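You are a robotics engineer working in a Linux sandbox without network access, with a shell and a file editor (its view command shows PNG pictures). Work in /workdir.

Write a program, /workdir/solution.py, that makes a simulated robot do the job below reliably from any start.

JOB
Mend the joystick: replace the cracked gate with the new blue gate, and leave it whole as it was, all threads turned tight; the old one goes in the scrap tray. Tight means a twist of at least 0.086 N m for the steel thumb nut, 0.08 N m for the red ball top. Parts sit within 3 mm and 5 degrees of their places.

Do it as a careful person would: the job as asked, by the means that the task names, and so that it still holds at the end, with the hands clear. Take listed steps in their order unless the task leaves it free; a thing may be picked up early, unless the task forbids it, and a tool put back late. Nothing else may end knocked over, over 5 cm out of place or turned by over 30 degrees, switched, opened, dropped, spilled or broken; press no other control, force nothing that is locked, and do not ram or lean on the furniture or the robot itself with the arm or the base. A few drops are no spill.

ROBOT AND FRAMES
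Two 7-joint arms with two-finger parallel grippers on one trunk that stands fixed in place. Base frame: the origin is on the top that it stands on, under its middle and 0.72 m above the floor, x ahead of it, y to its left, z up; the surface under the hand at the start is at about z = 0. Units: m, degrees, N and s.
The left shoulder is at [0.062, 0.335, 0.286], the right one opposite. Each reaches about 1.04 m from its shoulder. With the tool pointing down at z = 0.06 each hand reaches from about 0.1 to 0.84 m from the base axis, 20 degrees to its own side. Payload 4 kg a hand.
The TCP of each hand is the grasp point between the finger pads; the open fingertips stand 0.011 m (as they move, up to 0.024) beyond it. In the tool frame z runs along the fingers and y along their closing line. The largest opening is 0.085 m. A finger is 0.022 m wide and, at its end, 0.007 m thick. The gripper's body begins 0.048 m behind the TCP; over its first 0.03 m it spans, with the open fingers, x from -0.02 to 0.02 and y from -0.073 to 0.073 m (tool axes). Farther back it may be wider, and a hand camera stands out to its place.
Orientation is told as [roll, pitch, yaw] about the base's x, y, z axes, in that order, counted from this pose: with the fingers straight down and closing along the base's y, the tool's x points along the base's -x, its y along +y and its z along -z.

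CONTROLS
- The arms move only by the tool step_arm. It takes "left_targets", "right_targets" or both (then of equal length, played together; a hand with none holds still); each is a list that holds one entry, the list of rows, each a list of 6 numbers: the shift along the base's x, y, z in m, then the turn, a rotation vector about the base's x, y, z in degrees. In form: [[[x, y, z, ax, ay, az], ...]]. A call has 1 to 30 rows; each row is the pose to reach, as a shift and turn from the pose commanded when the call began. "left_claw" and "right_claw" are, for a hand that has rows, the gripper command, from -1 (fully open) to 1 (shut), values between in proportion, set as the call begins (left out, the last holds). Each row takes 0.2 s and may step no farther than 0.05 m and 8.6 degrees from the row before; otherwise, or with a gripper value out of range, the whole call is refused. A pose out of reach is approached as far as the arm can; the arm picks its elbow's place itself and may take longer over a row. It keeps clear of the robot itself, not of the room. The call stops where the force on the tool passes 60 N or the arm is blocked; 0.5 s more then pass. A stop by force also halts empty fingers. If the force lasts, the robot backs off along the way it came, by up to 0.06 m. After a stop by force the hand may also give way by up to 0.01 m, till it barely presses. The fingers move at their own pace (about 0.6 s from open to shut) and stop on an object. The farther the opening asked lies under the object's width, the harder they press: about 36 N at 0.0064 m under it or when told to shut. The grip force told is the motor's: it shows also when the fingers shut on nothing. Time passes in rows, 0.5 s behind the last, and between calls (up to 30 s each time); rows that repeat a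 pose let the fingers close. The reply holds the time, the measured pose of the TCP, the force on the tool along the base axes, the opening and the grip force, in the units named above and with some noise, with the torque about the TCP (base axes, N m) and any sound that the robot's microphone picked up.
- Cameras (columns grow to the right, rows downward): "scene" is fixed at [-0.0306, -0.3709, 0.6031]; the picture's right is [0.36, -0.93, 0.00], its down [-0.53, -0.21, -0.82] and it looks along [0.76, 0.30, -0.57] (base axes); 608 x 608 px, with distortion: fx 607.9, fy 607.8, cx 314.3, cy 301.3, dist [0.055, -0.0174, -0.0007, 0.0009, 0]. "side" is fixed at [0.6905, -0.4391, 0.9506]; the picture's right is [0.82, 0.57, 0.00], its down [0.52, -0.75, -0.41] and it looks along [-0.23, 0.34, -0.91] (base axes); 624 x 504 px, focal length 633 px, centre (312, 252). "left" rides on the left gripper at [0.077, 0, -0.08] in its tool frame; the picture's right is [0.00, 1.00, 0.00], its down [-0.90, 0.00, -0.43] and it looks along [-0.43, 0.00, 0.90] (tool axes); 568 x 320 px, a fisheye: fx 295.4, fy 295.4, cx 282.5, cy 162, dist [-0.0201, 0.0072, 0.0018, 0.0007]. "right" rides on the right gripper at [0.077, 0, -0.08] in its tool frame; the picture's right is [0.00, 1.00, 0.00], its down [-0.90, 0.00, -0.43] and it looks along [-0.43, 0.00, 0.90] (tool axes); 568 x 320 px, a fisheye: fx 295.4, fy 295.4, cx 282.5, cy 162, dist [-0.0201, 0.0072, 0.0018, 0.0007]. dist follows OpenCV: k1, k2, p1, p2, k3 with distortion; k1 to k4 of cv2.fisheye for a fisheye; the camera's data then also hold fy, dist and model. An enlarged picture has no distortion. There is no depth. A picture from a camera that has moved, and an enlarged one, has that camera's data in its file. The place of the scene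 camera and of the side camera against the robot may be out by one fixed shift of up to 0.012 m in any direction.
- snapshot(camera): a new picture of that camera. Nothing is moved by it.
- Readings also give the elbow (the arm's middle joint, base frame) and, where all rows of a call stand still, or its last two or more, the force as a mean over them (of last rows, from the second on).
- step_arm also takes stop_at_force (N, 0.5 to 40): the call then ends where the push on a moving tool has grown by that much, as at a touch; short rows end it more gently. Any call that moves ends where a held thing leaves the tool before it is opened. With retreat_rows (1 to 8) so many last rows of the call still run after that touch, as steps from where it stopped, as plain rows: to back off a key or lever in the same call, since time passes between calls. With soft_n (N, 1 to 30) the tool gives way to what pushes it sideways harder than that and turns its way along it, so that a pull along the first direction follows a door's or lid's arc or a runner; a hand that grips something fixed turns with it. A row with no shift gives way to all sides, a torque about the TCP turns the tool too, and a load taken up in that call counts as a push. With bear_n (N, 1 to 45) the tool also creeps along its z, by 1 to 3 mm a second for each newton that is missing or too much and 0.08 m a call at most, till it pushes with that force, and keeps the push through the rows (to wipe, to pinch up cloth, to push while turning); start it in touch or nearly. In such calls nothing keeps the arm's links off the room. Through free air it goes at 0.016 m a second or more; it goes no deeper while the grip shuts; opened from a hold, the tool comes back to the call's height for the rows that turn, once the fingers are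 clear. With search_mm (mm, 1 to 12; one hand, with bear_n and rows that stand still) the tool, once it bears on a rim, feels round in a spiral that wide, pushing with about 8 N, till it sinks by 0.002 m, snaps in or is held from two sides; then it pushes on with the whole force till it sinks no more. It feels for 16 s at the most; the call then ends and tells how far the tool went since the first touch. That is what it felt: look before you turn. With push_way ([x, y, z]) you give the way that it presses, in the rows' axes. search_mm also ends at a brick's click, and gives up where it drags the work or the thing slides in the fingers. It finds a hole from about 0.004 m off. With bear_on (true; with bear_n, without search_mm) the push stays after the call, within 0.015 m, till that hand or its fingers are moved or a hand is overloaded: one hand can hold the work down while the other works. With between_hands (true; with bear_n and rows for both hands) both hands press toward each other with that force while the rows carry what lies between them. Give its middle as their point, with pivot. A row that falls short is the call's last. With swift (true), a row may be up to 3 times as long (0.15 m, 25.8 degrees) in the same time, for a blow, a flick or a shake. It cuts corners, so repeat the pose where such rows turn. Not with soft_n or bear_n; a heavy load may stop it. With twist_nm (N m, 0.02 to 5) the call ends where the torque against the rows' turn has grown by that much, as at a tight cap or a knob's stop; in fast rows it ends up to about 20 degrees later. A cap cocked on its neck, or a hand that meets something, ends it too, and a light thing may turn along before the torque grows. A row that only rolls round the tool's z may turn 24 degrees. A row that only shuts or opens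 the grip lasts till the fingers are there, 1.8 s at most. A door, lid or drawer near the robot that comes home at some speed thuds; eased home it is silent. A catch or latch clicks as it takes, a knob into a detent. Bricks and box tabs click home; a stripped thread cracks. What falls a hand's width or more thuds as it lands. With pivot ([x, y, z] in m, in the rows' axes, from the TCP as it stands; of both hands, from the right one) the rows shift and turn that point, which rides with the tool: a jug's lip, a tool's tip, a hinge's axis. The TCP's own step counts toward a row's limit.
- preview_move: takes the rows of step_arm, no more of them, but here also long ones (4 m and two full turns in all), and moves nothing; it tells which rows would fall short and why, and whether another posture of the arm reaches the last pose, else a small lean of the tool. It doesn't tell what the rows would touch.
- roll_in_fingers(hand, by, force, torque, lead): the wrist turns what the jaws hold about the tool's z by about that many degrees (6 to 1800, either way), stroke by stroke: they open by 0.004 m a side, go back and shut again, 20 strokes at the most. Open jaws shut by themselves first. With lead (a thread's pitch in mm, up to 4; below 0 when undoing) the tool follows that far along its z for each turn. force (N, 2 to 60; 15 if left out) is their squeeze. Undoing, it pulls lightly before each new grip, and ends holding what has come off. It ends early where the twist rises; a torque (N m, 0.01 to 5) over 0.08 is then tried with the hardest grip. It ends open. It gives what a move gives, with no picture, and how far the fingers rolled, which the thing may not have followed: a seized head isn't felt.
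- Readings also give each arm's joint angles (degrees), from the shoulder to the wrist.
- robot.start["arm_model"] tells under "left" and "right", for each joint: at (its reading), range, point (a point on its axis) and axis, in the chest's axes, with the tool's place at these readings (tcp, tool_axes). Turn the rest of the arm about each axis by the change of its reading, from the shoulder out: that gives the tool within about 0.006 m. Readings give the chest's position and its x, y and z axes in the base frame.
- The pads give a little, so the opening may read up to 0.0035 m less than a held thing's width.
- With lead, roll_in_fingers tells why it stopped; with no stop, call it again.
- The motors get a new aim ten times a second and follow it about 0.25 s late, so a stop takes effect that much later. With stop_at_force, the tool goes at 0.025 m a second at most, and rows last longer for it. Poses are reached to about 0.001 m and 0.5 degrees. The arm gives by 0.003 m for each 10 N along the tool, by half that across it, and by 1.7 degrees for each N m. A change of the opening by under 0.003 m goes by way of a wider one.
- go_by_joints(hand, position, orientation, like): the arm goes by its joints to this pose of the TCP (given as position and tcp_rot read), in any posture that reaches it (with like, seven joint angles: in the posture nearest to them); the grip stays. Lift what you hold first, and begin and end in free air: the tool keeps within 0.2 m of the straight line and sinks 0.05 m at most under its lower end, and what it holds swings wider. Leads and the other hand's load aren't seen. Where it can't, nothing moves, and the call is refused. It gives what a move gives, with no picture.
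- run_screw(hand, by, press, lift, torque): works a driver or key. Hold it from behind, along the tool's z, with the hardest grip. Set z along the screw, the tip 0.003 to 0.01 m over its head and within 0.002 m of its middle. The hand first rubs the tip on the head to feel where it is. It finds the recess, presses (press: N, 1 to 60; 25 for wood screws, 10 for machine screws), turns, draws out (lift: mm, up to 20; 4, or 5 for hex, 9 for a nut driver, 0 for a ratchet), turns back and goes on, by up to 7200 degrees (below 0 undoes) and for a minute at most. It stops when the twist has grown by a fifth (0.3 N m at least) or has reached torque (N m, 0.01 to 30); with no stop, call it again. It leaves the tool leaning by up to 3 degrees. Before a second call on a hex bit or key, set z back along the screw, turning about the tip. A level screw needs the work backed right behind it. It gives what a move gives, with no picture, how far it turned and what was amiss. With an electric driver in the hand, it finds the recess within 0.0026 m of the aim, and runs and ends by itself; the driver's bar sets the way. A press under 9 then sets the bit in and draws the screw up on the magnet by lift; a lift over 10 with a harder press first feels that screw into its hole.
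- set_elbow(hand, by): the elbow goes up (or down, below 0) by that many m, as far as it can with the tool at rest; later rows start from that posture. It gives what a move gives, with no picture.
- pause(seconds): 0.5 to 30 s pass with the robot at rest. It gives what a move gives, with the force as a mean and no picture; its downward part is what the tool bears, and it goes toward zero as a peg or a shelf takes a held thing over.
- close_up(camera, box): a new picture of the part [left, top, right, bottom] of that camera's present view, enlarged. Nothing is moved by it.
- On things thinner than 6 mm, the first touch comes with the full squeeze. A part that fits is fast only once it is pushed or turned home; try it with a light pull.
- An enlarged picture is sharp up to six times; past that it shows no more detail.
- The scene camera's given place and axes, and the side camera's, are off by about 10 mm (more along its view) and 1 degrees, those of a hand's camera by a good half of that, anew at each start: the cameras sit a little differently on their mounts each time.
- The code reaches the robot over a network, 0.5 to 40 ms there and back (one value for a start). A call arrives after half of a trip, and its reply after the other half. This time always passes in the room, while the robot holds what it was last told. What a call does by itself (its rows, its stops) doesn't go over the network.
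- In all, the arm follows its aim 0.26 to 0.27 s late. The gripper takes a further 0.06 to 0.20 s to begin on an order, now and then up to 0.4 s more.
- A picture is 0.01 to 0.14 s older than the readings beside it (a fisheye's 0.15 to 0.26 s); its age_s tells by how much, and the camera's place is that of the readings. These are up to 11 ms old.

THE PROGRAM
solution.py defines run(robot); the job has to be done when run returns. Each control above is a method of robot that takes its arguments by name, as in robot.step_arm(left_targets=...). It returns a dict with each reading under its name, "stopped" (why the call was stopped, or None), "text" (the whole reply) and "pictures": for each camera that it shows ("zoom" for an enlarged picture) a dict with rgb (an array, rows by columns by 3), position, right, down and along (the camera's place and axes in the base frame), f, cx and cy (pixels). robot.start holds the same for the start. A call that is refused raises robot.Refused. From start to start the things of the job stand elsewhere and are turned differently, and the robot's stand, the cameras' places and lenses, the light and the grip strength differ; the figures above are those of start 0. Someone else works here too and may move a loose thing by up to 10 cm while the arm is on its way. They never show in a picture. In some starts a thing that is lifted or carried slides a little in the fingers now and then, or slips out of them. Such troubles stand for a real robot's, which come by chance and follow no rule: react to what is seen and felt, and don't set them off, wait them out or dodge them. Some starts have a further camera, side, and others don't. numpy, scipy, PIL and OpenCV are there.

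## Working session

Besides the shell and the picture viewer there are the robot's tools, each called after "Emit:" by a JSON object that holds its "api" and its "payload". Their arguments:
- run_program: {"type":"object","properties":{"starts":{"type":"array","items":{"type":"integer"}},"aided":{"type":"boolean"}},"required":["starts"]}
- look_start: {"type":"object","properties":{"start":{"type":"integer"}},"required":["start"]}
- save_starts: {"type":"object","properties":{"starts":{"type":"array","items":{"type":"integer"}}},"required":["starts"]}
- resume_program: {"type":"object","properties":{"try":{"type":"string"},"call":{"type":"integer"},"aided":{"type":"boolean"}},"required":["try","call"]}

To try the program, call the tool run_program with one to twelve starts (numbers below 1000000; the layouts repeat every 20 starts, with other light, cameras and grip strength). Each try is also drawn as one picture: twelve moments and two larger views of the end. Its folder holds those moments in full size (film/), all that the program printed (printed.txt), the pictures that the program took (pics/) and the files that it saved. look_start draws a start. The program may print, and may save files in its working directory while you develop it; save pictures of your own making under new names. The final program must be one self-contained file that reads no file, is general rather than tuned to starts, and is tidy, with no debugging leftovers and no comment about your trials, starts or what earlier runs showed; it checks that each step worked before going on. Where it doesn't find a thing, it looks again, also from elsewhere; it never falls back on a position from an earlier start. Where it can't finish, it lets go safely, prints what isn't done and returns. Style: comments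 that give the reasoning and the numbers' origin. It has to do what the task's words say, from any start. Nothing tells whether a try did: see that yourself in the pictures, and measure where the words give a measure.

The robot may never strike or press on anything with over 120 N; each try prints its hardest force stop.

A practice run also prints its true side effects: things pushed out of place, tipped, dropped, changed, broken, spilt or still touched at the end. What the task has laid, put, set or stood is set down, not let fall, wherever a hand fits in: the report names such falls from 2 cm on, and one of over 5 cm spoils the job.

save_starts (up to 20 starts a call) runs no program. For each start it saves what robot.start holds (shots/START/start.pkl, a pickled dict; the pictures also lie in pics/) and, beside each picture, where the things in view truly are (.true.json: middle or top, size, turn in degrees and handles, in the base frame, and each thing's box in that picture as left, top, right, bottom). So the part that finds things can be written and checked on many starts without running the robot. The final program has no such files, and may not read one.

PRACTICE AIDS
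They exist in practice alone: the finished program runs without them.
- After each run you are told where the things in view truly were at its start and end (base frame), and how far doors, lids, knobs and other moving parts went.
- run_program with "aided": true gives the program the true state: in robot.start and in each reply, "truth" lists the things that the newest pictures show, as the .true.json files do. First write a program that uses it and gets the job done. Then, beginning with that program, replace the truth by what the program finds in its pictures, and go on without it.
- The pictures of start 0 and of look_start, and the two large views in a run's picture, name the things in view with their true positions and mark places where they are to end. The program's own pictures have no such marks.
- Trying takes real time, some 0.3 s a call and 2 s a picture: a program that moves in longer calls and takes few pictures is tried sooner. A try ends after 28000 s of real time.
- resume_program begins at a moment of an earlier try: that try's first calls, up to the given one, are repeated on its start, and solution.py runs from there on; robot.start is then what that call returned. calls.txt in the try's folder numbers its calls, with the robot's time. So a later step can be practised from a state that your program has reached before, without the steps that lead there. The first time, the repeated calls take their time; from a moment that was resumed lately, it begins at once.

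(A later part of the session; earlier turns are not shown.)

Emit:
{"api": "run_program", "payload": {"starts": [123,125,126,127,128,131,132,133,134,136,138,139], "aided": true}}

```text
start 123: the program ran to its end; ended at 1171 s after 569 calls; force stops 0; side effects: none; picture: runs/015_start123/film.png
truly, at the start (base frame, m): joystick case middle [0.629, -0.241, 0.05], turned 5.0 degrees; blue gate middle [0.846, -0.145, 0.02], turned 0.0 degrees; clear gate cover middle [0.561, -0.247, 0.05], turned 5.0 degrees; white dust sleeve middle [0.561, -0.247, 0.067], turned 5.0 degrees; steel thumb nut middle [0.565, -0.287, 0.059], turned 5.0 degrees; steel thumb nut middle [0.557, -0.207, 0.059], turned 5.0 degrees; red ball top middle [0.561, -0.247, 0.099], turned 5.0 degrees; cracked gate middle [0.561, -0.247, 0.042], turned 5.0 degrees; scrap top [0.406, -0.167, 0.011], turned 0.0 degrees; leaflet middle [0.525, 0.145, 0.133], turned 3.0 degrees; scrap tray middle [0.406, -0.167, 0.02], turned 0.0 degrees; orange t-shirt middle [0.181, 0.008, 0.028]
truly, at the end (base frame, m): joystick case middle [0.628, -0.241, 0.05], turned 5.0 degrees; blue gate middle [0.561, -0.247, 0.042], turned 5.0 degrees; clear gate cover middle [0.561, -0.248, 0.05], turned 5.0 degrees; white dust sleeve middle [0.56, -0.247, 0.067], turned 5.0 degrees; steel thumb nut middle [0.564, -0.287, 0.059], turned -16.0 degrees; steel thumb nut middle [0.556, -0.208, 0.059], turned -19.0 degrees; red ball top middle [0.56, -0.248, 0.099], turned 127.0 degrees; cracked gate middle [0.408, -0.166, 0.016], turned 0.0 degrees; scrap top [0.408, -0.167, 0.011], turned 0.0 degrees; joystick repair board middle [0.631, -0.206, 0.008], turned 0.0 degrees; leaflet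 middle [0.525, 0.145, 0.133], turned 3.0 degrees; scrap tray middle [0.408, -0.167, 0.02], turned 0.0 degrees
12 []

start 125: the program ran to its end; ended at 1157 s after 597 calls; force stops 0; side effects: none; picture: runs/015_start125/film.png
truly, at the start (base frame, m): joystick case middle [0.656, -0.156, 0.05], turned -2.0 degrees; blue gate middle [0.873, -0.131, 0.02], turned 1.0 degrees; clear gate cover middle [0.588, -0.154, 0.05], turned -2.0 degrees; white dust sleeve middle [0.588, -0.154, 0.067], turned -2.0 degrees; steel thumb nut middle [0.587, -0.194, 0.059], turned -2.0 degrees; steel thumb nut middle [0.589, -0.114, 0.059], turned -2.0 degrees; red ball top middle [0.588, -0.154, 0.099], turned -2.0 degrees; cracked gate middle [0.588, -0.154, 0.042], turned -2.0 degrees; scrap top [0.433, -0.161, 0.011], turned 1.0 degrees; leaflet middle [0.612, 0.143, 0.133], turned 13.0 degrees; scrap tray middle [0.433, -0.161, 0.02], turned 1.0 degrees; orange t-shirt middle [0.181, 0.008, 0.028]
truly, at the end (base frame, m): joystick case middle [0.656, -0.156, 0.05], turned -2.0 degrees; blue gate middle [0.589, -0.153, 0.042], turned -2.0 degrees; clear gate cover middle [0.588, -0.154, 0.05], turned -2.0 degrees; white dust sleeve middle [0.588, -0.154, 0.067], turned 1.0 degrees; steel thumb nut middle [0.587, -0.194, 0.059], turned -24.0 degrees; steel thumb nut middle [0.589, -0.114, 0.059], turned -20.0 degrees; red ball top middle [0.588, -0.154, 0.099], turned -15.0 degrees; cracked gate middle [0.435, -0.159, 0.016], turned 1.0 degrees; scrap top [0.435, -0.161, 0.011], turned 1.0 degrees; joystick repair board middle [0.66, -0.196, 0.008], turned 1.0 degrees; scrap tray middle [0.435, -0.161, 0.02], turned 1.0 degrees; leaflet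 middle [0.612, 0.143, 0.133], turned 13.0 degrees
trouble 999 ball top the ball top was not found
12 []

start 126: the program ran to its end; ended at 1116 s after 562 calls; force stops 0; side effects: none; picture: runs/015_start126/film.png
truly, at the start (base frame, m): joystick case middle [0.654, -0.157, 0.05], turned 2.0 degrees; blue gate middle [0.882, -0.139, 0.02], turned 0.0 degrees; clear gate cover middle [0.586, -0.16, 0.05], turned 2.0 degrees; white dust sleeve middle [0.586, -0.16, 0.067], turned 2.0 degrees; steel thumb nut middle [0.588, -0.2, 0.059], turned 2.0 degrees; steel thumb nut middle [0.585, -0.12, 0.059], turned 2.0 degrees; red ball top middle [0.586, -0.16, 0.099], turned 2.0 degrees; cracked gate middle [0.586, -0.16, 0.042], turned 2.0 degrees; scrap top [0.442, -0.162, 0.011], turned 0.0 degrees; scrap tray middle [0.442, -0.162, 0.02], turned 0.0 degrees; leaflet middle [0.644, 0.178, 0.133], turned 10.0 degrees; orange t-shirt middle [0.231, 0.008, 0.028]
truly, at the end (base frame, m): joystick case middle [0.653, -0.158, 0.05], turned 2.0 degrees; blue gate middle [0.585, -0.159, 0.042], turned 1.0 degrees; clear gate cover middle [0.585, -0.16, 0.05], turned 2.0 degrees; white dust sleeve middle [0.585, -0.16, 0.067], turned 65.0 degrees; steel thumb nut middle [0.586, -0.2, 0.059], turned -23.0 degrees; steel thumb nut middle [0.584, -0.12, 0.059], turned -14.0 degrees; red ball top middle [0.585, -0.16, 0.099], turned -4.0 degrees; cracked gate middle [0.442, -0.162, 0.016], turned 0.0 degrees; scrap top [0.442, -0.163, 0.011], turned 0.0 degrees; joystick repair board middle [0.667, -0.201, 0.008], turned 0.0 degrees; scrap tray middle [0.442, -0.163, 0.02], turned 0.0 degrees; leaflet middle [0.644, 0.178, 0.133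], turned 10.0 degrees
trouble 913 dust sleeve the fingers did not close on the dust sleeve
12 []

start 127: the program ran to its end; ended at 1168 s after 567 calls; force stops 0; side effects: none; picture: runs/015_start127/film.png
truly, at the start (base frame, m): joystick case middle [0.64, -0.224, 0.05], turned -8.0 degrees; blue gate middle [0.837, -0.124, 0.02], turned 3.0 degrees; clear gate cover middle [0.572, -0.214, 0.05], turned -8.0 degrees; white dust sleeve middle [0.572, -0.214, 0.067], turned -8.0 degrees; steel thumb nut middle [0.566, -0.254, 0.059], turned -8.0 degrees; steel thumb nut middle [0.578, -0.175, 0.059], turned -8.0 degrees; red ball top middle [0.572, -0.214, 0.099], turned -8.0 degrees; cracked gate middle [0.572, -0.214, 0.042], turned -8.0 degrees; scrap top [0.399, -0.167, 0.011], turned 3.0 degrees; scrap tray middle [0.399, -0.167, 0.02], turned 3.0 degrees; leaflet middle [0.617, 0.16, 0.133], turned -9.0 degrees; joystick repair board middle [0.626, -0.195, 0.008], turned 3.0 degrees; orange t-shirt middle [0.181, 0.008, 0.028]
truly, at the end (base frame, m): joystick case middle [0.639, -0.223, 0.05], turned -9.0 degrees; blue gate middle [0.572, -0.213, 0.042], turned -9.0 degrees; clear gate cover middle [0.572, -0.213, 0.05], turned -9.0 degrees; white dust sleeve middle [0.572, -0.212, 0.067], turned -9.0 degrees; steel thumb nut middle [0.566, -0.252, 0.059], turned -34.0 degrees; steel thumb nut middle [0.578, -0.173, 0.059], turned -62.0 degrees; red ball top middle [0.572, -0.213, 0.099], turned -20.0 degrees; cracked gate middle [0.401, -0.167, 0.016], turned 3.0 degrees; scrap top [0.4, -0.167, 0.011], turned 3.0 degrees; joystick repair board middle [0.626, -0.195, 0.008], turned 3.0 degrees; scrap tray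 middle [0.4, -0.167, 0.02], turned 3.0 degrees; leaflet middle [0.617, 0.16, 0.133], turned -9.0 degrees
12 []

start 128: the program ran to its end; ended at 1173 s after 605 calls; force stops 0; side effects: none; picture: runs/015_start128/film.png
truly, at the start (base frame, m): joystick case middle [0.616, -0.15, 0.05], turned 0.0 degrees; blue gate middle [0.839, -0.143, 0.02], turned -1.0 degrees; clear gate cover middle [0.548, -0.15, 0.05], turned 0.0 degrees; white dust sleeve middle [0.548, -0.15, 0.067], turned 0.0 degrees; steel thumb nut middle [0.548, -0.19, 0.059], turned 0.0 degrees; steel thumb nut middle [0.547, -0.11, 0.059], turned 0.0 degrees; red ball top middle [0.548, -0.15, 0.099], turned 0.0 degrees; cracked gate middle [0.548, -0.15, 0.042], turned 0.0 degrees; scrap top [0.399, -0.158, 0.011], turned -1.0 degrees; leaflet middle [0.559, 0.147, 0.133], turned 10.0 degrees; scrap tray middle [0.399, -0.158, 0.02], turned -1.0 degrees; joystick repair board middle [0.623, -0.2, 0.008], turned -1.0 degrees; orange t-shirt middle [0.181, 0.008, 0.028]
truly, at the end (base frame, m): joystick case middle [0.614, -0.149, 0.05], turned 0.0 degrees; blue gate middle [0.546, -0.149, 0.042], turned -1.0 degrees; clear gate cover middle [0.546, -0.149, 0.05], turned 0.0 degrees; white dust sleeve middle [0.546, -0.149, 0.067], turned 1.0 degrees; steel thumb nut middle [0.546, -0.189, 0.059], turned -19.0 degrees; steel thumb nut middle [0.546, -0.109, 0.059], turned -15.0 degrees; red ball top middle [0.546, -0.149, 0.099], turned -12.0 degrees; cracked gate middle [0.399, -0.156, 0.016], turned -1.0 degrees; scrap top [0.399, -0.157, 0.011], turned -1.0 degrees; joystick repair board middle [0.623, -0.2, 0.008], turned -1.0 degrees; scrap tray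 middle [0.399, -0.157, 0.02], turned -1.0 degrees; leaflet middle [0.559, 0.147, 0.133], turned 10.0 degrees
trouble 438 second thumb nut it slipped out of the fingers
12 []

start 131: the program ran to its end; ended at 1189 s after 602 calls; force stops 0; side effects: none; picture: runs/015_start131/film.png
truly, at the start (base frame, m): joystick case middle [0.683, -0.179, 0.05], turned 7.0 degrees; blue gate middle [0.881, -0.122, 0.02], turned 3.0 degrees; clear gate cover middle [0.615, -0.187, 0.05], turned 7.0 degrees; white dust sleeve middle [0.615, -0.187, 0.067], turned 7.0 degrees; steel thumb nut middle [0.62, -0.227, 0.059], turned 7.0 degrees; steel thumb nut middle [0.611, -0.147, 0.059], turned 7.0 degrees; red ball top middle [0.615, -0.187, 0.099], turned 7.0 degrees; cracked gate middle [0.615, -0.187, 0.042], turned 7.0 degrees; scrap top [0.443, -0.165, 0.011], turned 3.0 degrees; scrap tray middle [0.443, -0.165, 0.02], turned 3.0 degrees; leaflet middle [0.663, 0.164, 0.133], turned -15.0 degrees; joystick repair board middle [0.67, -0.193, 0.008], turned 3.0 degrees; orange t-shirt middle [0.181, 0.008, 0.028]
truly, at the end (base frame, m): joystick case middle [0.683, -0.179, 0.05], turned 6.0 degrees; blue gate middle [0.615, -0.187, 0.042], turned 6.0 degrees; clear gate cover middle [0.617, -0.187, 0.05], turned 6.0 degrees; white dust sleeve middle [0.616, -0.187, 0.067], turned 7.0 degrees; steel thumb nut middle [0.62, -0.227, 0.059], turned -16.0 degrees; steel thumb nut middle [0.611, -0.147, 0.059], turned -11.0 degrees; red ball top middle [0.616, -0.187, 0.099], turned 8.0 degrees; cracked gate middle [0.447, -0.165, 0.016], turned 3.0 degrees; scrap top [0.445, -0.166, 0.011], turned 3.0 degrees; joystick repair board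 middle [0.67, -0.194, 0.008], turned 3.0 degrees; scrap tray middle [0.445, -0.166, 0.02], turned 3.0 degrees; leaflet middle [0.663, 0.164, 0.133], turned -15.0 degrees
12 []

start 132: the program ran to its end; ended at 1190 s after 597 calls; force stops 0; side effects: none; picture: runs/015_start132/film.png
truly, at the start (base frame, m): joystick case middle [0.66, -0.167, 0.05], turned 28.0 degrees; blue gate middle [0.847, -0.063, 0.02], turned 10.0 degrees; clear gate cover middle [0.6, -0.199, 0.05], turned 28.0 degrees; white dust sleeve middle [0.6, -0.199, 0.067], turned 28.0 degrees; steel thumb nut middle [0.619, -0.234, 0.059], turned 28.0 degrees; steel thumb nut middle [0.582, -0.163, 0.059], turned 28.0 degrees; red ball top middle [0.6, -0.199, 0.099], turned 28.0 degrees; cracked gate middle [0.6, -0.199, 0.042], turned 28.0 degrees; scrap top [0.417, -0.159, 0.011], turned 10.0 degrees; leaflet middle [0.656, 0.185, 0.133], turned 0.0 degrees; scrap tray middle [0.417, -0.159, 0.02], turned 10.0 degrees; orange t-shirt middle [0.181, 0.008, 0.028]
truly, at the end (base frame, m): joystick case middle [0.66, -0.168, 0.05], turned 27.0 degrees; blue gate middle [0.6, -0.199, 0.042], turned 28.0 degrees; clear gate cover middle [0.601, -0.199, 0.05], turned 27.0 degrees; white dust sleeve middle [0.6, -0.2, 0.067], turned 27.0 degrees; steel thumb nut middle [0.618, -0.235, 0.059], turned 43.0 degrees; steel thumb nut middle [0.581, -0.164, 0.059], turned 24.0 degrees; red ball top middle [0.6, -0.199, 0.099], turned 50.0 degrees; cracked gate middle [0.418, -0.158, 0.016], turned 10.0 degrees; scrap top [0.418, -0.159, 0.011], turned 10.0 degrees; joystick repair board middle [0.646, -0.16, 0.008], turned 10.0 degrees; scrap tray middle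 [0.418, -0.159, 0.02], turned 10.0 degrees
12 []

start 133: the program ran to its end; ended at 1125 s after 541 calls; force stops 0; side effects: none; picture: runs/015_start133/film.png
truly, at the start (base frame, m): joystick case middle [0.634, -0.185, 0.05], turned 4.0 degrees; blue gate middle [0.855, -0.122, 0.02], turned 2.0 degrees; clear gate cover middle [0.566, -0.19, 0.05], turned 4.0 degrees; white dust sleeve middle [0.566, -0.19, 0.067], turned 4.0 degrees; steel thumb nut middle [0.568, -0.23, 0.059], turned 4.0 degrees; steel thumb nut middle [0.563, -0.15, 0.059], turned 4.0 degrees; red ball top middle [0.566, -0.19, 0.099], turned 4.0 degrees; cracked gate middle [0.566, -0.19, 0.042], turned 4.0 degrees; scrap top [0.416, -0.161, 0.011], turned 2.0 degrees; leaflet middle [0.602, 0.148, 0.133], turned -18.0 degrees; scrap tray middle [0.416, -0.161, 0.02], turned 2.0 degrees; joystick repair board middle [0.643, -0.192, 0.008], turned 2.0 degrees; orange t-shirt middle [0.181, 0.008, 0.028]
truly, at the end (base frame, m): joystick case middle [0.633, -0.185, 0.05], turned 4.0 degrees; blue gate middle [0.565, -0.19, 0.042], turned 4.0 degrees; clear gate cover middle [0.566, -0.19, 0.05], turned 4.0 degrees; white dust sleeve middle [0.565, -0.189, 0.067], turned -4.0 degrees; steel thumb nut middle [0.568, -0.23, 0.059], turned -13.0 degrees; steel thumb nut middle [0.563, -0.15, 0.059], turned -6.0 degrees; red ball top middle [0.565, -0.19, 0.099], turned -9.0 degrees; cracked gate middle [0.416, -0.16, 0.016], turned 3.0 degrees; scrap top [0.416, -0.161, 0.011], turned 2.0 degrees; joystick repair board middle [0.643, -0.192, 0.008], turned 2.0 degrees; scrap tray middle [0.416, -0.161, 0.02], turned 2.0 degrees; leaflet middle [0.602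, 0.148, 0.133], turned -18.0 degrees
12 []

start 134: the program ran to its end; ended at 1297 s after 627 calls; force stops 0; side effects: none; picture: runs/015_start134/film.png
truly, at the start (base frame, m): joystick case middle [0.667, -0.212, 0.05], turned 0.0 degrees; blue gate middle [0.845, -0.107, 0.02], turned 4.0 degrees; clear gate cover middle [0.599, -0.212, 0.05], turned 0.0 degrees; white dust sleeve middle [0.599, -0.212, 0.067], turned 0.0 degrees; steel thumb nut middle [0.6, -0.252, 0.059], turned 0.0 degrees; steel thumb nut middle [0.599, -0.172, 0.059], turned 0.0 degrees; red ball top middle [0.599, -0.212, 0.099], turned 0.0 degrees; cracked gate middle [0.599, -0.212, 0.042], turned 0.0 degrees; scrap top [0.664, -0.009, 0.01], turned 118.0 degrees; leaflet middle [0.669, 0.181, 0.133], turned 0.0 degrees; scrap tray middle [0.664, -0.008, 0.018], turned 118.0 degrees; orange t-shirt middle [0.181, 0.008, 0.028]; joystick repair board middle [0.634, -0.181, 0.008], turned 4.0 degrees
truly, at the end (base frame, m): joystick case middle [0.668, -0.213, 0.05], turned 0.0 degrees; blue gate middle [0.6, -0.213, 0.042], turned 1.0 degrees; clear gate cover middle [0.6, -0.213, 0.05], turned 0.0 degrees; white dust sleeve middle [0.6, -0.213, 0.067], turned 1.0 degrees; steel thumb nut middle [0.6, -0.253, 0.059], turned -18.0 degrees; steel thumb nut middle [0.6, -0.173, 0.059], turned -18.0 degrees; red ball top middle [0.6, -0.213, 0.099], turned -3.0 degrees; cracked gate middle [0.663, -0.009, 0.015], turned 118.0 degrees; scrap top [0.665, -0.008, 0.009], turned 118.0 degrees; joystick repair board middle [0.635, -0.181, 0.008], turned 4.0 degrees; scrap tray middle [0.665, -0.007, 0.018], turned 118.0 degrees
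trouble 481 gate cover it slipped out of the fingers
trouble 596 blue gate it slipped out of the fingers
trouble 721 blue gate the blue gate does not slide on
12 []

start 136: the program ran to its end; ended at 1145 s after 536 calls; force stops 0; side effects: none; picture: runs/015_start136/film.png
truly, at the start (base frame, m): joystick case middle [0.669, -0.197, 0.05], turned 8.0 degrees; blue gate middle [0.891, -0.111, 0.02], turned 6.0 degrees; clear gate cover middle [0.602, -0.206, 0.05], turned 8.0 degrees; white dust sleeve middle [0.602, -0.206, 0.067], turned 8.0 degrees; steel thumb nut middle [0.607, -0.246, 0.059], turned 8.0 degrees; steel thumb nut middle [0.596, -0.167, 0.059], turned 8.0 degrees; red ball top middle [0.602, -0.206, 0.099], turned 8.0 degrees; cracked gate middle [0.602, -0.206, 0.042], turned 8.0 degrees; scrap top [0.455, -0.175, 0.011], turned 6.0 degrees; leaflet middle [0.691, 0.141, 0.133], turned -3.0 degrees; scrap tray middle [0.455, -0.175, 0.02], turned 6.0 degrees; joystick repair board middle [0.683, -0.192, 0.008], turned 6.0 degrees; orange t-shirt middle [0.181, 0.008, 0.028]
truly, at the end (base frame, m): joystick case middle [0.669, -0.197, 0.05], turned 8.0 degrees; blue gate middle [0.602, -0.206, 0.042], turned 8.0 degrees; clear gate cover middle [0.603, -0.206, 0.05], turned 8.0 degrees; white dust sleeve middle [0.602, -0.206, 0.067], turned 8.0 degrees; steel thumb nut middle [0.607, -0.246, 0.059], turned -13.0 degrees; steel thumb nut middle [0.596, -0.166, 0.059], turned -22.0 degrees; red ball top middle [0.602, -0.206, 0.099], turned 13.0 degrees; cracked gate middle [0.458, -0.174, 0.016], turned 6.0 degrees; scrap top [0.457, -0.175, 0.011], turned 6.0 degrees; joystick repair board middle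 [0.684, -0.192, 0.008], turned 6.0 degrees; scrap tray middle [0.457, -0.175, 0.02], turned 6.0 degrees; leaflet middle [0.691, 0.141, 0.133], turned -3.0 degrees
12 []

start 138: the program ran to its end; ended at 600 s after 263 calls; force stops 0; side effects: none; picture: runs/015_start138/film.png
truly, at the start (base frame, m): joystick case middle [0.64, -0.243, 0.05], turned -8.0 degrees; blue gate middle [0.843, -0.146, 0.02], turned 2.0 degrees; clear gate cover middle [0.572, -0.234, 0.05], turned -8.0 degrees; white dust sleeve middle [0.572, -0.234, 0.067], turned -8.0 degrees; steel thumb nut middle [0.567, -0.273, 0.059], turned -8.0 degrees; steel thumb nut middle [0.577, -0.194, 0.059], turned -8.0 degrees; red ball top middle [0.572, -0.234, 0.099], turned -8.0 degrees; cracked gate middle [0.572, -0.234, 0.042], turned -8.0 degrees; scrap top [0.404, -0.181, 0.011], turned 2.0 degrees; scrap tray middle [0.404, -0.181, 0.02], turned 2.0 degrees; leaflet middle [0.67, 0.122, 0.133], turned 18.0 degrees; joystick repair board middle [0.63, -0.213, 0.008], turned 2.0 degrees; orange t-shirt middle [0.181, 0.008, 0.028]
truly, at the end (base frame, m): joystick case middle [0.639, -0.243, 0.05], turned -7.0 degrees; blue gate middle [0.843, -0.146, 0.02], turned 2.0 degrees; clear gate cover middle [0.421, -0.327, 0.01], turned 92.0 degrees; white dust sleeve middle [0.671, -0.121, 0.021], turned -178.0 degrees; steel thumb nut middle [0.527, -0.099, 0.013], turned -161.0 degrees; steel thumb nut middle [0.534, -0.342, 0.013], turned 20.0 degrees; red ball top middle [0.597, -0.11, 0.023], turned 175.0 degrees; cracked gate middle [0.416, -0.178, 0.016], turned 1.0 degrees; scrap top [0.404, -0.181, 0.011], turned 2.0 degrees; joystick repair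 board middle [0.63, -0.213, 0.008], turned 2.0 degrees; scrap tray middle [0.404, -0.181, 0.02], turned 2.0 degrees; leaflet middle [0.67, 0.122, 0.133], turned 18.0 degrees
trouble 540 cracked gate it slipped out of the fingers
trouble 554 cracked gate the fingers met something over the cracked gate
trouble 567 cracked gate the fingers met something over the cracked gate
trouble 579 cracked gate the fingers met something over the cracked gate
trouble 593 cracked gate the fingers met something over the cracked gate
Not finished: the fingers met something over the cracked gate
5 []

start 139: the program ran to its end; ended at 1154 s after 586 calls; force stops 0; side effects: none; picture: runs/015_start139/film.png
truly, at the start (base frame, m): joystick case middle [0.636, -0.171, 0.05], turned 7.0 degrees; blue gate middle [0.845, -0.12, 0.02], turned 3.0 degrees; clear gate cover middle [0.569, -0.18, 0.05], turned 7.0 degrees; white dust sleeve middle [0.569, -0.18, 0.067], turned 7.0 degrees; steel thumb nut middle [0.574, -0.22, 0.059], turned 7.0 degrees; steel thumb nut middle [0.563, -0.14, 0.059], turned 7.0 degrees; red ball top middle [0.569, -0.18, 0.099], turned 7.0 degrees; cracked gate middle [0.569, -0.18, 0.042], turned 7.0 degrees; scrap top [0.407, -0.163, 0.011], turned 3.0 degrees; scrap tray middle [0.407, -0.163, 0.02], turned 3.0 degrees; leaflet middle [0.683, 0.121, 0.133], turned 7.0 degrees; joystick repair board middle [0.634, -0.191, 0.008], turned 3.0 degrees; orange t-shirt middle [0.181, 0.008, 0.028]
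truly, at the end (base frame, m): joystick case middle [0.635, -0.171, 0.05], turned 7.0 degrees; blue gate middle [0.567, -0.18, 0.042], turned 7.0 degrees; clear gate cover middle [0.567, -0.179, 0.05], turned 7.0 degrees; white dust sleeve middle [0.568, -0.179, 0.067], turned 8.0 degrees; steel thumb nut middle [0.572, -0.219, 0.059], turned -13.0 degrees; steel thumb nut middle [0.562, -0.139, 0.059], turned -12.0 degrees; red ball top middle [0.567, -0.179, 0.099], turned 8.0 degrees; cracked gate middle [0.407, -0.162, 0.016], turned 3.0 degrees; scrap top [0.407, -0.163, 0.011], turned 3.0 degrees; joystick repair board middle [0.634, -0.191, 0.008], turned 3.0 degrees; scrap tray middle [0.407, -0.163, 0.02], turned 3.0 degrees; leaflet middle [0.683, 0.121, 0.133], turned 7.0 degrees
12 []
```

```bash
cd /workdir; ls -l --time-style=full-iso runs/015_start1*/{log.txt,p001_surveys_.png} | cut -c36- ; for s in runs/015*; do echo "$s g=$(grep -o "g=[0-9.]*" $s/log.txt | cut -c3- | sort -n | tail -20 | head -1) $(grep -E '^(TIGHT|HOME)' $s/log.txt | sed -E 's/np.float64//g; s/([0-9]\.[0-9]{3})[0-9]+/\1/g; s/ thumb nut| top//; s/HOME [a-z]+ \[ *[0-9.]+ +-?[0-9.]+ +/z/' | tr '\n' ' ')"; done; grep -h -o -i -E "heard[^|]*" runs/015*/log.txt | sort | uniq -c
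```

```text
6-12-21 21:20:43.874578522 +0000 runs/015_start123/log.txt
6-12-21 20:56:59.428905241 +0000 runs/015_start123/p001_surveys_.png
6-12-21 21:20:32.597837165 +0000 runs/015_start125/log.txt
6-12-21 20:56:54.260905063 +0000 runs/015_start125/p001_surveys_.png
6-12-21 21:20:48.615855891 +0000 runs/015_start126/log.txt
6-12-21 20:58:03.628907453 +0000 runs/015_start126/p001_surveys_.png
6-12-21 21:20:00.131204907 +0000 runs/015_start127/log.txt
6-12-21 20:56:55.048905090 +0000 runs/015_start127/p001_surveys_.png
6-12-21 21:21:10.321775633 +0000 runs/015_start128/log.txt
6-12-21 20:56:53.948905052 +0000 runs/015_start128/p001_surveys_.png
6-12-21 21:21:48.506692008 +0000 runs/015_start131/log.txt
6-12-21 20:58:08.924907636 +0000 runs/015_start131/p001_surveys_.png
6-12-21 21:21:38.092026135 +0000 runs/015_start132/log.txt
6-12-21 20:58:07.368907582 +0000 runs/015_start132/p001_surveys_.png
6-12-21 21:20:08.799651431 +0000 runs/015_start133/log.txt
6-12-21 20:57:33.268906407 +0000 runs/015_start133/p001_surveys_.png
6-12-21 21:24:23.889348347 +0000 runs/015_start134/log.txt
6-12-21 20:58:00.764907355 +0000 runs/015_start134/p001_surveys_.png
6-12-21 21:19:25.979585380 +0000 runs/015_start136/log.txt
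6-12-21 20:57:29.852906289 +0000 runs/015_start136/p001_surveys_.png
6-12-21 21:09:01.797608115 +0000 runs/015_start138/log.txt
6-12-21 20:57:33.796906425 +0000 runs/015_start138/p001_surveys_.png
6-12-21 21:20:47.863610876 +0000 runs/015_start139/log.txt
6-12-21 20:57:33.720906422 +0000 runs/015_start139/p001_surveys_.png
runs/015_start123 g=42.2 TIGHT second 5.96 [(0.24)] z52.4] TIGHT first 5.97 [(0.243)] z52.5] TIGHT ball 6.64 [(0.323)] z84. ] 
runs/015_start125 g=32.2 TIGHT second 5.94 [(0.23)] z53.5] TIGHT first 5.96 [(0.223)] z52.9] TIGHT ball 5.96 [(0.24)] z83.9] 
runs/015_start126 g=40.2 TIGHT second 5.94 [(0.22)] z52.1] TIGHT first 5.96 [(0.236)] z52.5] TIGHT ball 5.96 [(0.276)] z83.3] 
runs/015_start127 g=42.2 TIGHT second 5.98 [(0.23)] z52.9] TIGHT first 6.02 [(0.223)] z52. ] TIGHT ball 5.96 [(0.276)] z83.5] 
runs/015_start128 g=37.2 TIGHT second 5.95 [(0.223)] z52.3] TIGHT first 5.97 [(0.229)] z51.9] TIGHT ball 5.96 [(0.24)] z83.8] 
runs/015_start131 g=27.3 TIGHT second 5.95 [(0.22)] z52.3] TIGHT first 5.97 [(0.236)] z53.2] TIGHT ball 6.13 [(0.303)] z83.6] 
runs/015_start132 g=31.2 TIGHT second 6.01 [(0.22)] z52.8] TIGHT first 5.96 [(0.229)] z53.3] TIGHT ball 6.02 [(0.286)] z84. ] 
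runs/015_start133 g=29.3 TIGHT second 5.94 [(0.22)] z53.1] TIGHT first 5.96 [(0.25)] z52.4] TIGHT ball 5.96 [(0.229)] z83.7] 
runs/015_start134 g=36.2 TIGHT second 5.95 [(0.233)] z52.9] TIGHT first 5.97 [(0.226)] z52.9] TIGHT ball 5.96 [(0.366)] z84. ] 
runs/015_start136 g=44.3 TIGHT second 5.99 [(0.226)] z53.1] TIGHT first 6.0 [(0.22)] z53.2] TIGHT ball 5.96 [(0.26)] z84.1] 
runs/015_start138 g=38.9 
runs/015_start139 g=33.2 TIGHT second 5.96 [(0.24)] z53. ] TIGHT first 5.97 [(0.233)] z51.2] TIGHT ball 5.96 [(0.283)] z83.4] 
```

```bash
cd /workdir; cat > dev/lg.sh <<'E'
#!/bin/sh
# lg.sh log pattern before after [nth]
n=$(grep -n "$2" $1 | sed -n "${5:-1}p" | cut -d: -f1)
sed -n "$((n-$3)),$((n+$4))p" $1 | sed -E "s/-> \[([^]]*)\]/[\1]/; s/np.float64//g; s/ g=[0-9.]+ j7=[-0-9.]+//; s/'push_way': \[0, 0, -1\]//; s/'stop_at_force'/sf/; s/ Tz=[-0-9.]+//; s/\(right hand\)//; s/; the commanded pose is now the measured one//" | cut -c1-${W:-190}
E
chmod +x dev/lg.sh; echo "# 125"; dev/lg.sh runs/015_start125/log.txt "!! TROUBLE" 22 8; echo "# 126"; dev/lg.sh runs/015_start126/log.txt "!! TROUBLE" 12 12;  echo "# 128"; dev/lg.sh runs/015_start128/log.txt "!! TROUBLE" 11 12; echo "# 138"; dev/lg.sh runs/015_start138/log.txt "!! TROUBLE" 18 12
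```

```text
# 125
        true white dust sleeve1 [0.588, -0.154, 0.067] 1.0 0
== take ball top
  t=979.5 5x[0.0, 0.0, 20.0]  {sf: 6} [587.3, -153.0, 107.2] [0.3, -0.2, -91.5] F=[-0.2, 0.5, 0.1] o=24.4 
  t=980.4 2x[0.0, 0.0, 47.3]   [587.1, -153.0, 154.0] [0.3, -0.1, -91.5] F=[-0.6, -0.4, 0.1] o=24.4 
  t=981.6 3x[22.6, -93.0, 0.0]/2   [611.4, -247.1, 152.6] [0.3, 0.0, -89.8] F=[1.2, 0.7, 0.5] o=24.4 
  pic p045_inspect_
SEARCH ball top [(0.5, [610.9, -279.8, 7.0], (-0.0))]
  t=983.6 1x[-0.4, -1.1, 2.1]/0   [610.3, -248.0, 155.1] [0.3, -0.2, -89.8] F=[-0.1, 0.4, 0.2] o=24.4 
  pic p046_inspect_
SEARCH ball top [(0.54, [610.8, -279.8, 7.0], (0.0))]
  t=986.7 6x[-10.6, 83.1, 223.4]/20   [598.3, -161.4, 381.0] [0.5, 19.7, -89.7] F=[1.7, -0.5, -0.2] o=24.4 
  pic p047_surveys_
SEARCH ball top [(0.12, [610.4, -279.7, 7.0], (-0.0)), (0.06, [610.5, -279.7, 7.0], (0.0))]
  t=990.3 5x[-99.5, -101.2, -140.6]/0   [499.1, -264.5, 239.9] [0.5, 19.9, -89.8] F=[-0.2, 0.2, -0.3] o=24.4 
  pic p048_surveys_
SEARCH ball top [(0.19, [611.0, -279.1, 7.0], (-0.0)), (0.1, [611.0, -279.1, 7.0], (0.0))]
  t=994.2 6x[200.2, -0.2, -0.4]/0   [701.2, -266.0, 239.9] [0.1, 19.8, -89.8] F=[0.4, 0.5, -0.5] o=24.4 
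  pic p049_surveys_
SEARCH ball top [(0.23, [610.3, -279.4, 7.0], (0.0)), (0.19, [610.3, -279.3, 7.0], (-0.0)), (0.15, [405.2, -216.1, 13.6], (-0.0))]
  t=998.1 6x[-120.3, 170.2, -0.3]/0   [579.1, -94.0, 237.7] [0.4, 19.6, -89.8] F=[-1.1, -0.5, 1.1] o=24.4 
  pic p050_surveys_
SEARCH ball top []
!! TROUBLE ball top the ball top was not found
  t=1001.1 1x[0.0, 0.0, 0.0] w33.4  [579.8, -94.3, 237.7] [0.4, 19.7, -89.8] F=[0.19, 0.14, 0.13] o=33.5 
== take ball top
  t=1002.6 5x[30.3, -151.1, -83.3]/20   [610.7, -245.2, 155.0] [0.4, 0.0, -89.8] F=[0.3, 0.5, 0.1] o=33.5 
  pic p051_inspect_
SEARCH ball top [(0.65, [610.9, -280.0, 7.0], (0.0))]
  t=1005.4 1x[0.6, -34.1, -0.0]/1 w45.0  [611.4, -280.0, 153.8] [0.4, -0.1, -88.3] F=[-0.1, -0.6, 0.0] o=45.4 
  t=1010.9 25x[0.0, 0.0, -120.0]  {sf: 4} [610.0, -279.7, 34.3] [0.4, -0.1, -88.3] F=[-0.2, -0.1, -0.4] o=45.4 
  t=1012.0 1x[0.0, 0.0, 0.0] w0.0  [610.0, -279.9, 35.2] [0.4, -0.1, -88.3] F=[-0.17, 0.09, 0.27] o=34.0 
# 126
  t=900.4 1x[0.0, 0.0, 0.0] w28.5  [586.9, -200.7, 79.9] [0.4, 0.3, -63.2] F=[-0.06, -0.17, -0.3] o=28.5 
        true steel thumb nut1 [0.586, -0.2, 0.059] -23.0 0
== take dust sleeve
  t=902.0 5x[0.0, 0.0, 20.0]  {sf: 6} [586.8, -200.9, 100.0] [0.5, 0.3, -63.2] F=[0.9, -0.5, -0.1] o=28.5 
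  t=902.9 2x[0.0, 0.0, 55.0]   [587.1, -201.5, 154.1] [0.7, 0.3, -63.1] F=[0.4, -0.9, -0.5] o=28.5 
  t=904.2 4x[96.0, -48.0, 0.0]/27   [681.9, -248.9, 153.7] [0.0, 0.4, -89.9] F=[-0.4, 0.2, -0.5] o=28.5 
  pic p040_inspect_
SEARCH dust sleeve [(0.78, [683.1, -281.8, 7.0], (-0.0)), (0.37, [663.6, -321.0, 7.0], (0.3)), (0.26, [685.0, -321.7, 7.0], (-0.0))]
  t=907.0 1x[0.3, -32.8, 0.3]/0 w25.5  [683.9, -281.7, 154.7] [0.0, -0.2, -89.2] F=[0.1, -0.6, 0.5] o=25.4 
  t=912.1 23x[0.0, 0.0, -113.0]  {sf: 4} [683.2, -281.8, 41.3] [-0.1, -0.2, -89.2] F=[-0.4, -0.3, -0.8] o=25.4 
        true white dust sleeve1 [0.766, -0.301, 0.021] 27.0 0
  t=913.2 1x[0.0, 0.0, 0.0] w0.0  [683.2, -282.0, 42.4] [0.2, 0.3, -89.2] F=[0.23, 0.25, -0.16] o=0.0 
!! TROUBLE dust sleeve the fingers did not close on the dust sleeve
  t=914.4 1x[0.0, 0.0, 0.0] w9.0  [683.2, -282.0, 42.3] [0.2, 0.3, -89.2] F=[-0.1, 0.03, 0.23] o=9.9 
  t=915.9 5x[0.0, 0.0, 20.0]  {sf: 6} [682.7, -282.1, 62.1] [0.2, 0.3, -89.2] F=[0.6, -0.4, 0.2] o=9.9 
  t=917.0 3x[0.0, 0.0, 93.2]   [683.3, -282.2, 156.1] [0.2, 0.3, -89.2] F=[0.7, 0.7, 0.8] o=9.9 
== take dust sleeve
  t=917.8 1x[-0.0, 31.6, 0.0]/0   [684.3, -250.5, 155.4] [0.2, 0.2, -89.8] F=[-0.7, 0.1, -0.3] o=9.9 
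  pic p041_inspect_
SEARCH dust sleeve [(0.76, [766.3, -301.9, 7.0], (-0.1)), (0.22, [682.0, -321.4, 7.0], (-0.1)), (0.2, [757.3, -286.8, 7.0], (-0.1))]
  t=922.4 14x[74.8, -52.1, -0.1]/89   [757.8, -302.0, 155.6] [0.1, 15.0, -177.4] F=[-0.6, 0.1, -0.3] o=9.9 
  pic p042_inspect_
SEARCH dust sleeve [(0.99, [765.4, -301.9, 7.0], (0.0)), (0.28, [847.1, -246.5, 7.0], (0.1)), (0.24, [848.5, -300.7, 7.0], (0.0))]
  t=926.5 10x[7.3, 0.1, -0.1]/59 w25.5  [765.1, -302.1, 155.4] [0.1, 24.9, -119.2] F=[0.8, 0.5, -0.7] o=26.0 
  t=931.6 23x[0.0, 0.0, -110.7]  {sf: 4} [765.1, -302.6, 44.1] [0.0, 24.8, -119.4] F=[0.1, -0.1, 0.4] o=26.0 
# 128
UNSCREWED 6.22
  t=427.2 5x[0.0, 0.0, 20.0]  {sf: 6} [548.5, -110.9, 122.6] [0.0, 0.1, 3.8] F=[0.2, -0.7, -0.1] o=19.1 
        true steel thumb nut2 [0.548, -0.111, 0.102] 109.0 0
  t=428.0 1x[0.0, 0.0, 32.1]   [547.9, -111.2, 155.2] [0.0, 0.1, 3.8] F=[-0.2, -0.1, 0.6] o=19.1 
        true steel thumb nut2 [0.547, -0.111, 0.134] 109.0 0
SPOT gate cover 21.0 [-0.075 -0.105] 90.0
SPOT second thumb nut 20.0 [-0.24 -0.12] 0.0
  t=432.8 13x[-165.7, -207.3, 0.0]/95   [382.2, -317.5, 155.0] [0.2, 0.0, -91.0] F=[0.4, 0.6, -0.1] o=19.1 
        true steel thumb nut2 [0.382, -0.317, 0.134] 15.0 0
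  t=438.3 23x[0.0, 0.0, -112.7]  {sf: 4} [381.6, -317.5, 42.6] [0.1, 0.0, -90.8] F=[-1.0, -1.6, 1.6] o=0.0 stopped in row 23 FORCE
        true steel thumb nut2 [0.382, -0.317, 0.013] 16.0 0
!! TROUBLE second thumb nut it slipped out of the fingers
  t=439.4 1x[0.0, 0.0, 0.0] w9.0  [381.8, -317.5, 43.0] [0.1, 0.0, -90.8] F=[0.34, -0.16, 1.17] o=10.1 
  t=441.1 5x[0.0, 0.0, 20.0]  {sf: 6} [381.6, -317.6, 62.3] [0.1, 0.0, -90.9] F=[-0.1, -0.8, 0.1] o=10.1 
  t=442.2 3x[0.0, 0.0, 92.4]   [382.4, -316.5, 156.0] [0.3, 0.0, -90.8] F=[0.1, 0.8, -0.5] o=10.1 
== take second thumb nut
  t=443.0 1x[-0.3, 27.1, 0.0]/1   [382.6, -289.0, 157.3] [0.1, -0.1, -90.4] F=[0.6, 0.5, -0.6] o=10.1 
  pic p014_inspect_
SEARCH second thumb nut [(1.0, [382.3, -317.7, 7.0], (0.0)), (1.0, [373.8, -267.7, 7.0], (0.0)), (0.47, [353.8, -220.0, 13.5], (0.0))]
  t=445.8 1x[-0.2, -28.7, -2.2]/1 w30.0  [382.2, -318.1, 154.3] [0.1, 0.0, -90.9] F=[0.6, -0.1, 0.5] o=30.1 
  t=451.3 25x[0.0, 0.0, -121.1]  {sf: 4} [380.9, -319.0, 30.9] [0.1, 0.0, -90.9] F=[-0.2, 0.1, -0.3] o=30.1 
  t=452.4 1x[0.0, 0.0, 0.0] w0.0  [380.9, -319.1, 31.4] [0.1, 0.0, -90.9] F=[-0.02, -0.4, 1.22] o=18.8 
        true steel thumb nut2 [0.381, -0.318, 0.013] 17.0 1
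  pic p015_measure_grasp_second
# 138
  t=519.3 1x[-1.5, 1.1, 0.2]/0 w64.0  [571.7, -233.8, 155.1] [0.3, 0.0, -97.0] F=[-0.1, -0.7, 0.8] o=64.0 
  t=523.9 20x[0.0, 0.0, -95.8]  {sf: 4} [571.6, -234.3, 57.9] [0.2, 0.0, -97.0] F=[0.8, -0.3, 0.9] o=64.0 
  t=525.4 1x[0.0, 0.0, 0.0] w0.0  [571.6, -234.3, 58.0] [0.2, 0.0, -97.0] F=[-0.01, 0.03, 0.33] o=54.0 
  pic p017_measure_grasp_cracked
GRASP cracked gate True [ -0.31   0.   -21.     0.     0.  ] [ 0.7  -0.04  0.04  0.54  0.25] 0.83
  t=529.7 13x[0.0, 0.0, 63.5]  {sf: 6} [572.7, -234.1, 122.7] [0.2, 0.1, -97.0] F=[-0.3, 0.0, -0.9] o=54.0 
        true cracked gate1 [0.573, -0.234, 0.107] -7.0 0
  t=530.4 1x[0.0, 0.0, 33.0]   [571.3, -235.7, 155.8] [0.3, 0.1, -97.0] F=[0.2, 0.0, -0.4] o=54.0 
        true cracked gate1 [0.571, -0.236, 0.14] -7.0 0
  t=532.3 3x[-47.5, 86.4, 0.0]/7   [523.0, -146.6, 156.7] [0.3, 0.0, -89.8] F=[-0.1, -0.2, -0.2] o=54.0 
        true cracked gate1 [0.523, -0.147, 0.141] 0.0 0
  pic p018_inspect_cracked
SEARCH scrap tray [(0.9, [403.9, -179.5, 7.0], (1.9)), (0.39, [422.3, -159.5, 6.6], (-88.1)), (0.35, [443.3, -158.8, 6.4], (-88.0))]
  t=536.2 4x[-119.9, -32.0, -0.6]/2   [405.9, -177.4, 155.3] [0.4, 0.6, -88.4] F=[-0.1, 0.4, -0.6] o=54.0 
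        true cracked gate1 [0.406, -0.177, 0.132] 2.0 1
  t=540.3 23x[0.0, 0.0, -111.5]  {sf: 4} [404.5, -178.7, 77.0] [0.4, 0.6, -88.5] F=[-0.4, 0.3, -0.4] o=0.1 stopped in row 18 : the held thing left the tool
        true cracked gate1 [0.416, -0.178, 0.016] 1.0 0
        true scrap tray1 [0.404, -0.181, 0.02] 2.0 0
!! TROUBLE cracked gate it slipped out of the fingers
  t=541.2 1x[0.0, 0.0, 0.0] w9.1  [404.3, -179.6, 76.6] [0.4, 0.6, -88.5] F=[-0.39, -0.1, -0.13] o=10.1 
  t=542.8 5x[0.0, 0.0, 20.0]  {sf: 6} [403.7, -178.9, 98.2] [0.4, 0.6, -88.5] F=[0.0, 0.1, 1.0] o=10.1 
  t=543.7 2x[0.0, 0.0, 58.0]   [404.3, -180.0, 155.5] [0.5, 0.6, -88.5] F=[-0.3, 0.5, -0.2] o=10.1 
== take cracked gate
  t=544.4 1x[0.1, 8.1, 0.0]/2   [405.1, -171.1, 155.0] [-0.1, -0.3, -90.0] F=[-0.4, -0.1, 0.2] o=10.1 
  pic p019_inspect_
SEARCH cracked gate [(0.81, [416.6, -177.4, 13.5], (0.7))]
  t=548.6 1x[11.8, -6.6, -0.0]/1 w64.0  [416.4, -177.2, 155.2] [0.0, -0.3, -89.1] F=[0.2, -0.5, -0.2] o=63.7 
  t=553.8 24x[0.0, 0.0, -119.3]  {sf: 4} [415.6, -177.5, 49.9] [0.1, -0.3, -89.1] F=[-0.7, -0.3, 0.5] o=63.7 stopped in row 23 FORCE
        true scrap tray1 [0.404, -0.181, 0.019] 2.0 0
!! TROUBLE cracked gate the fingers met something over the cracked gate
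  t=554.7 1x[0.0, 0.0, 0.0] w72.7  [415.6, -177.5, 49.9] [0.0, -0.2, -89.1] F=[0.05, -0.03, 0.35] o=72.3 
```

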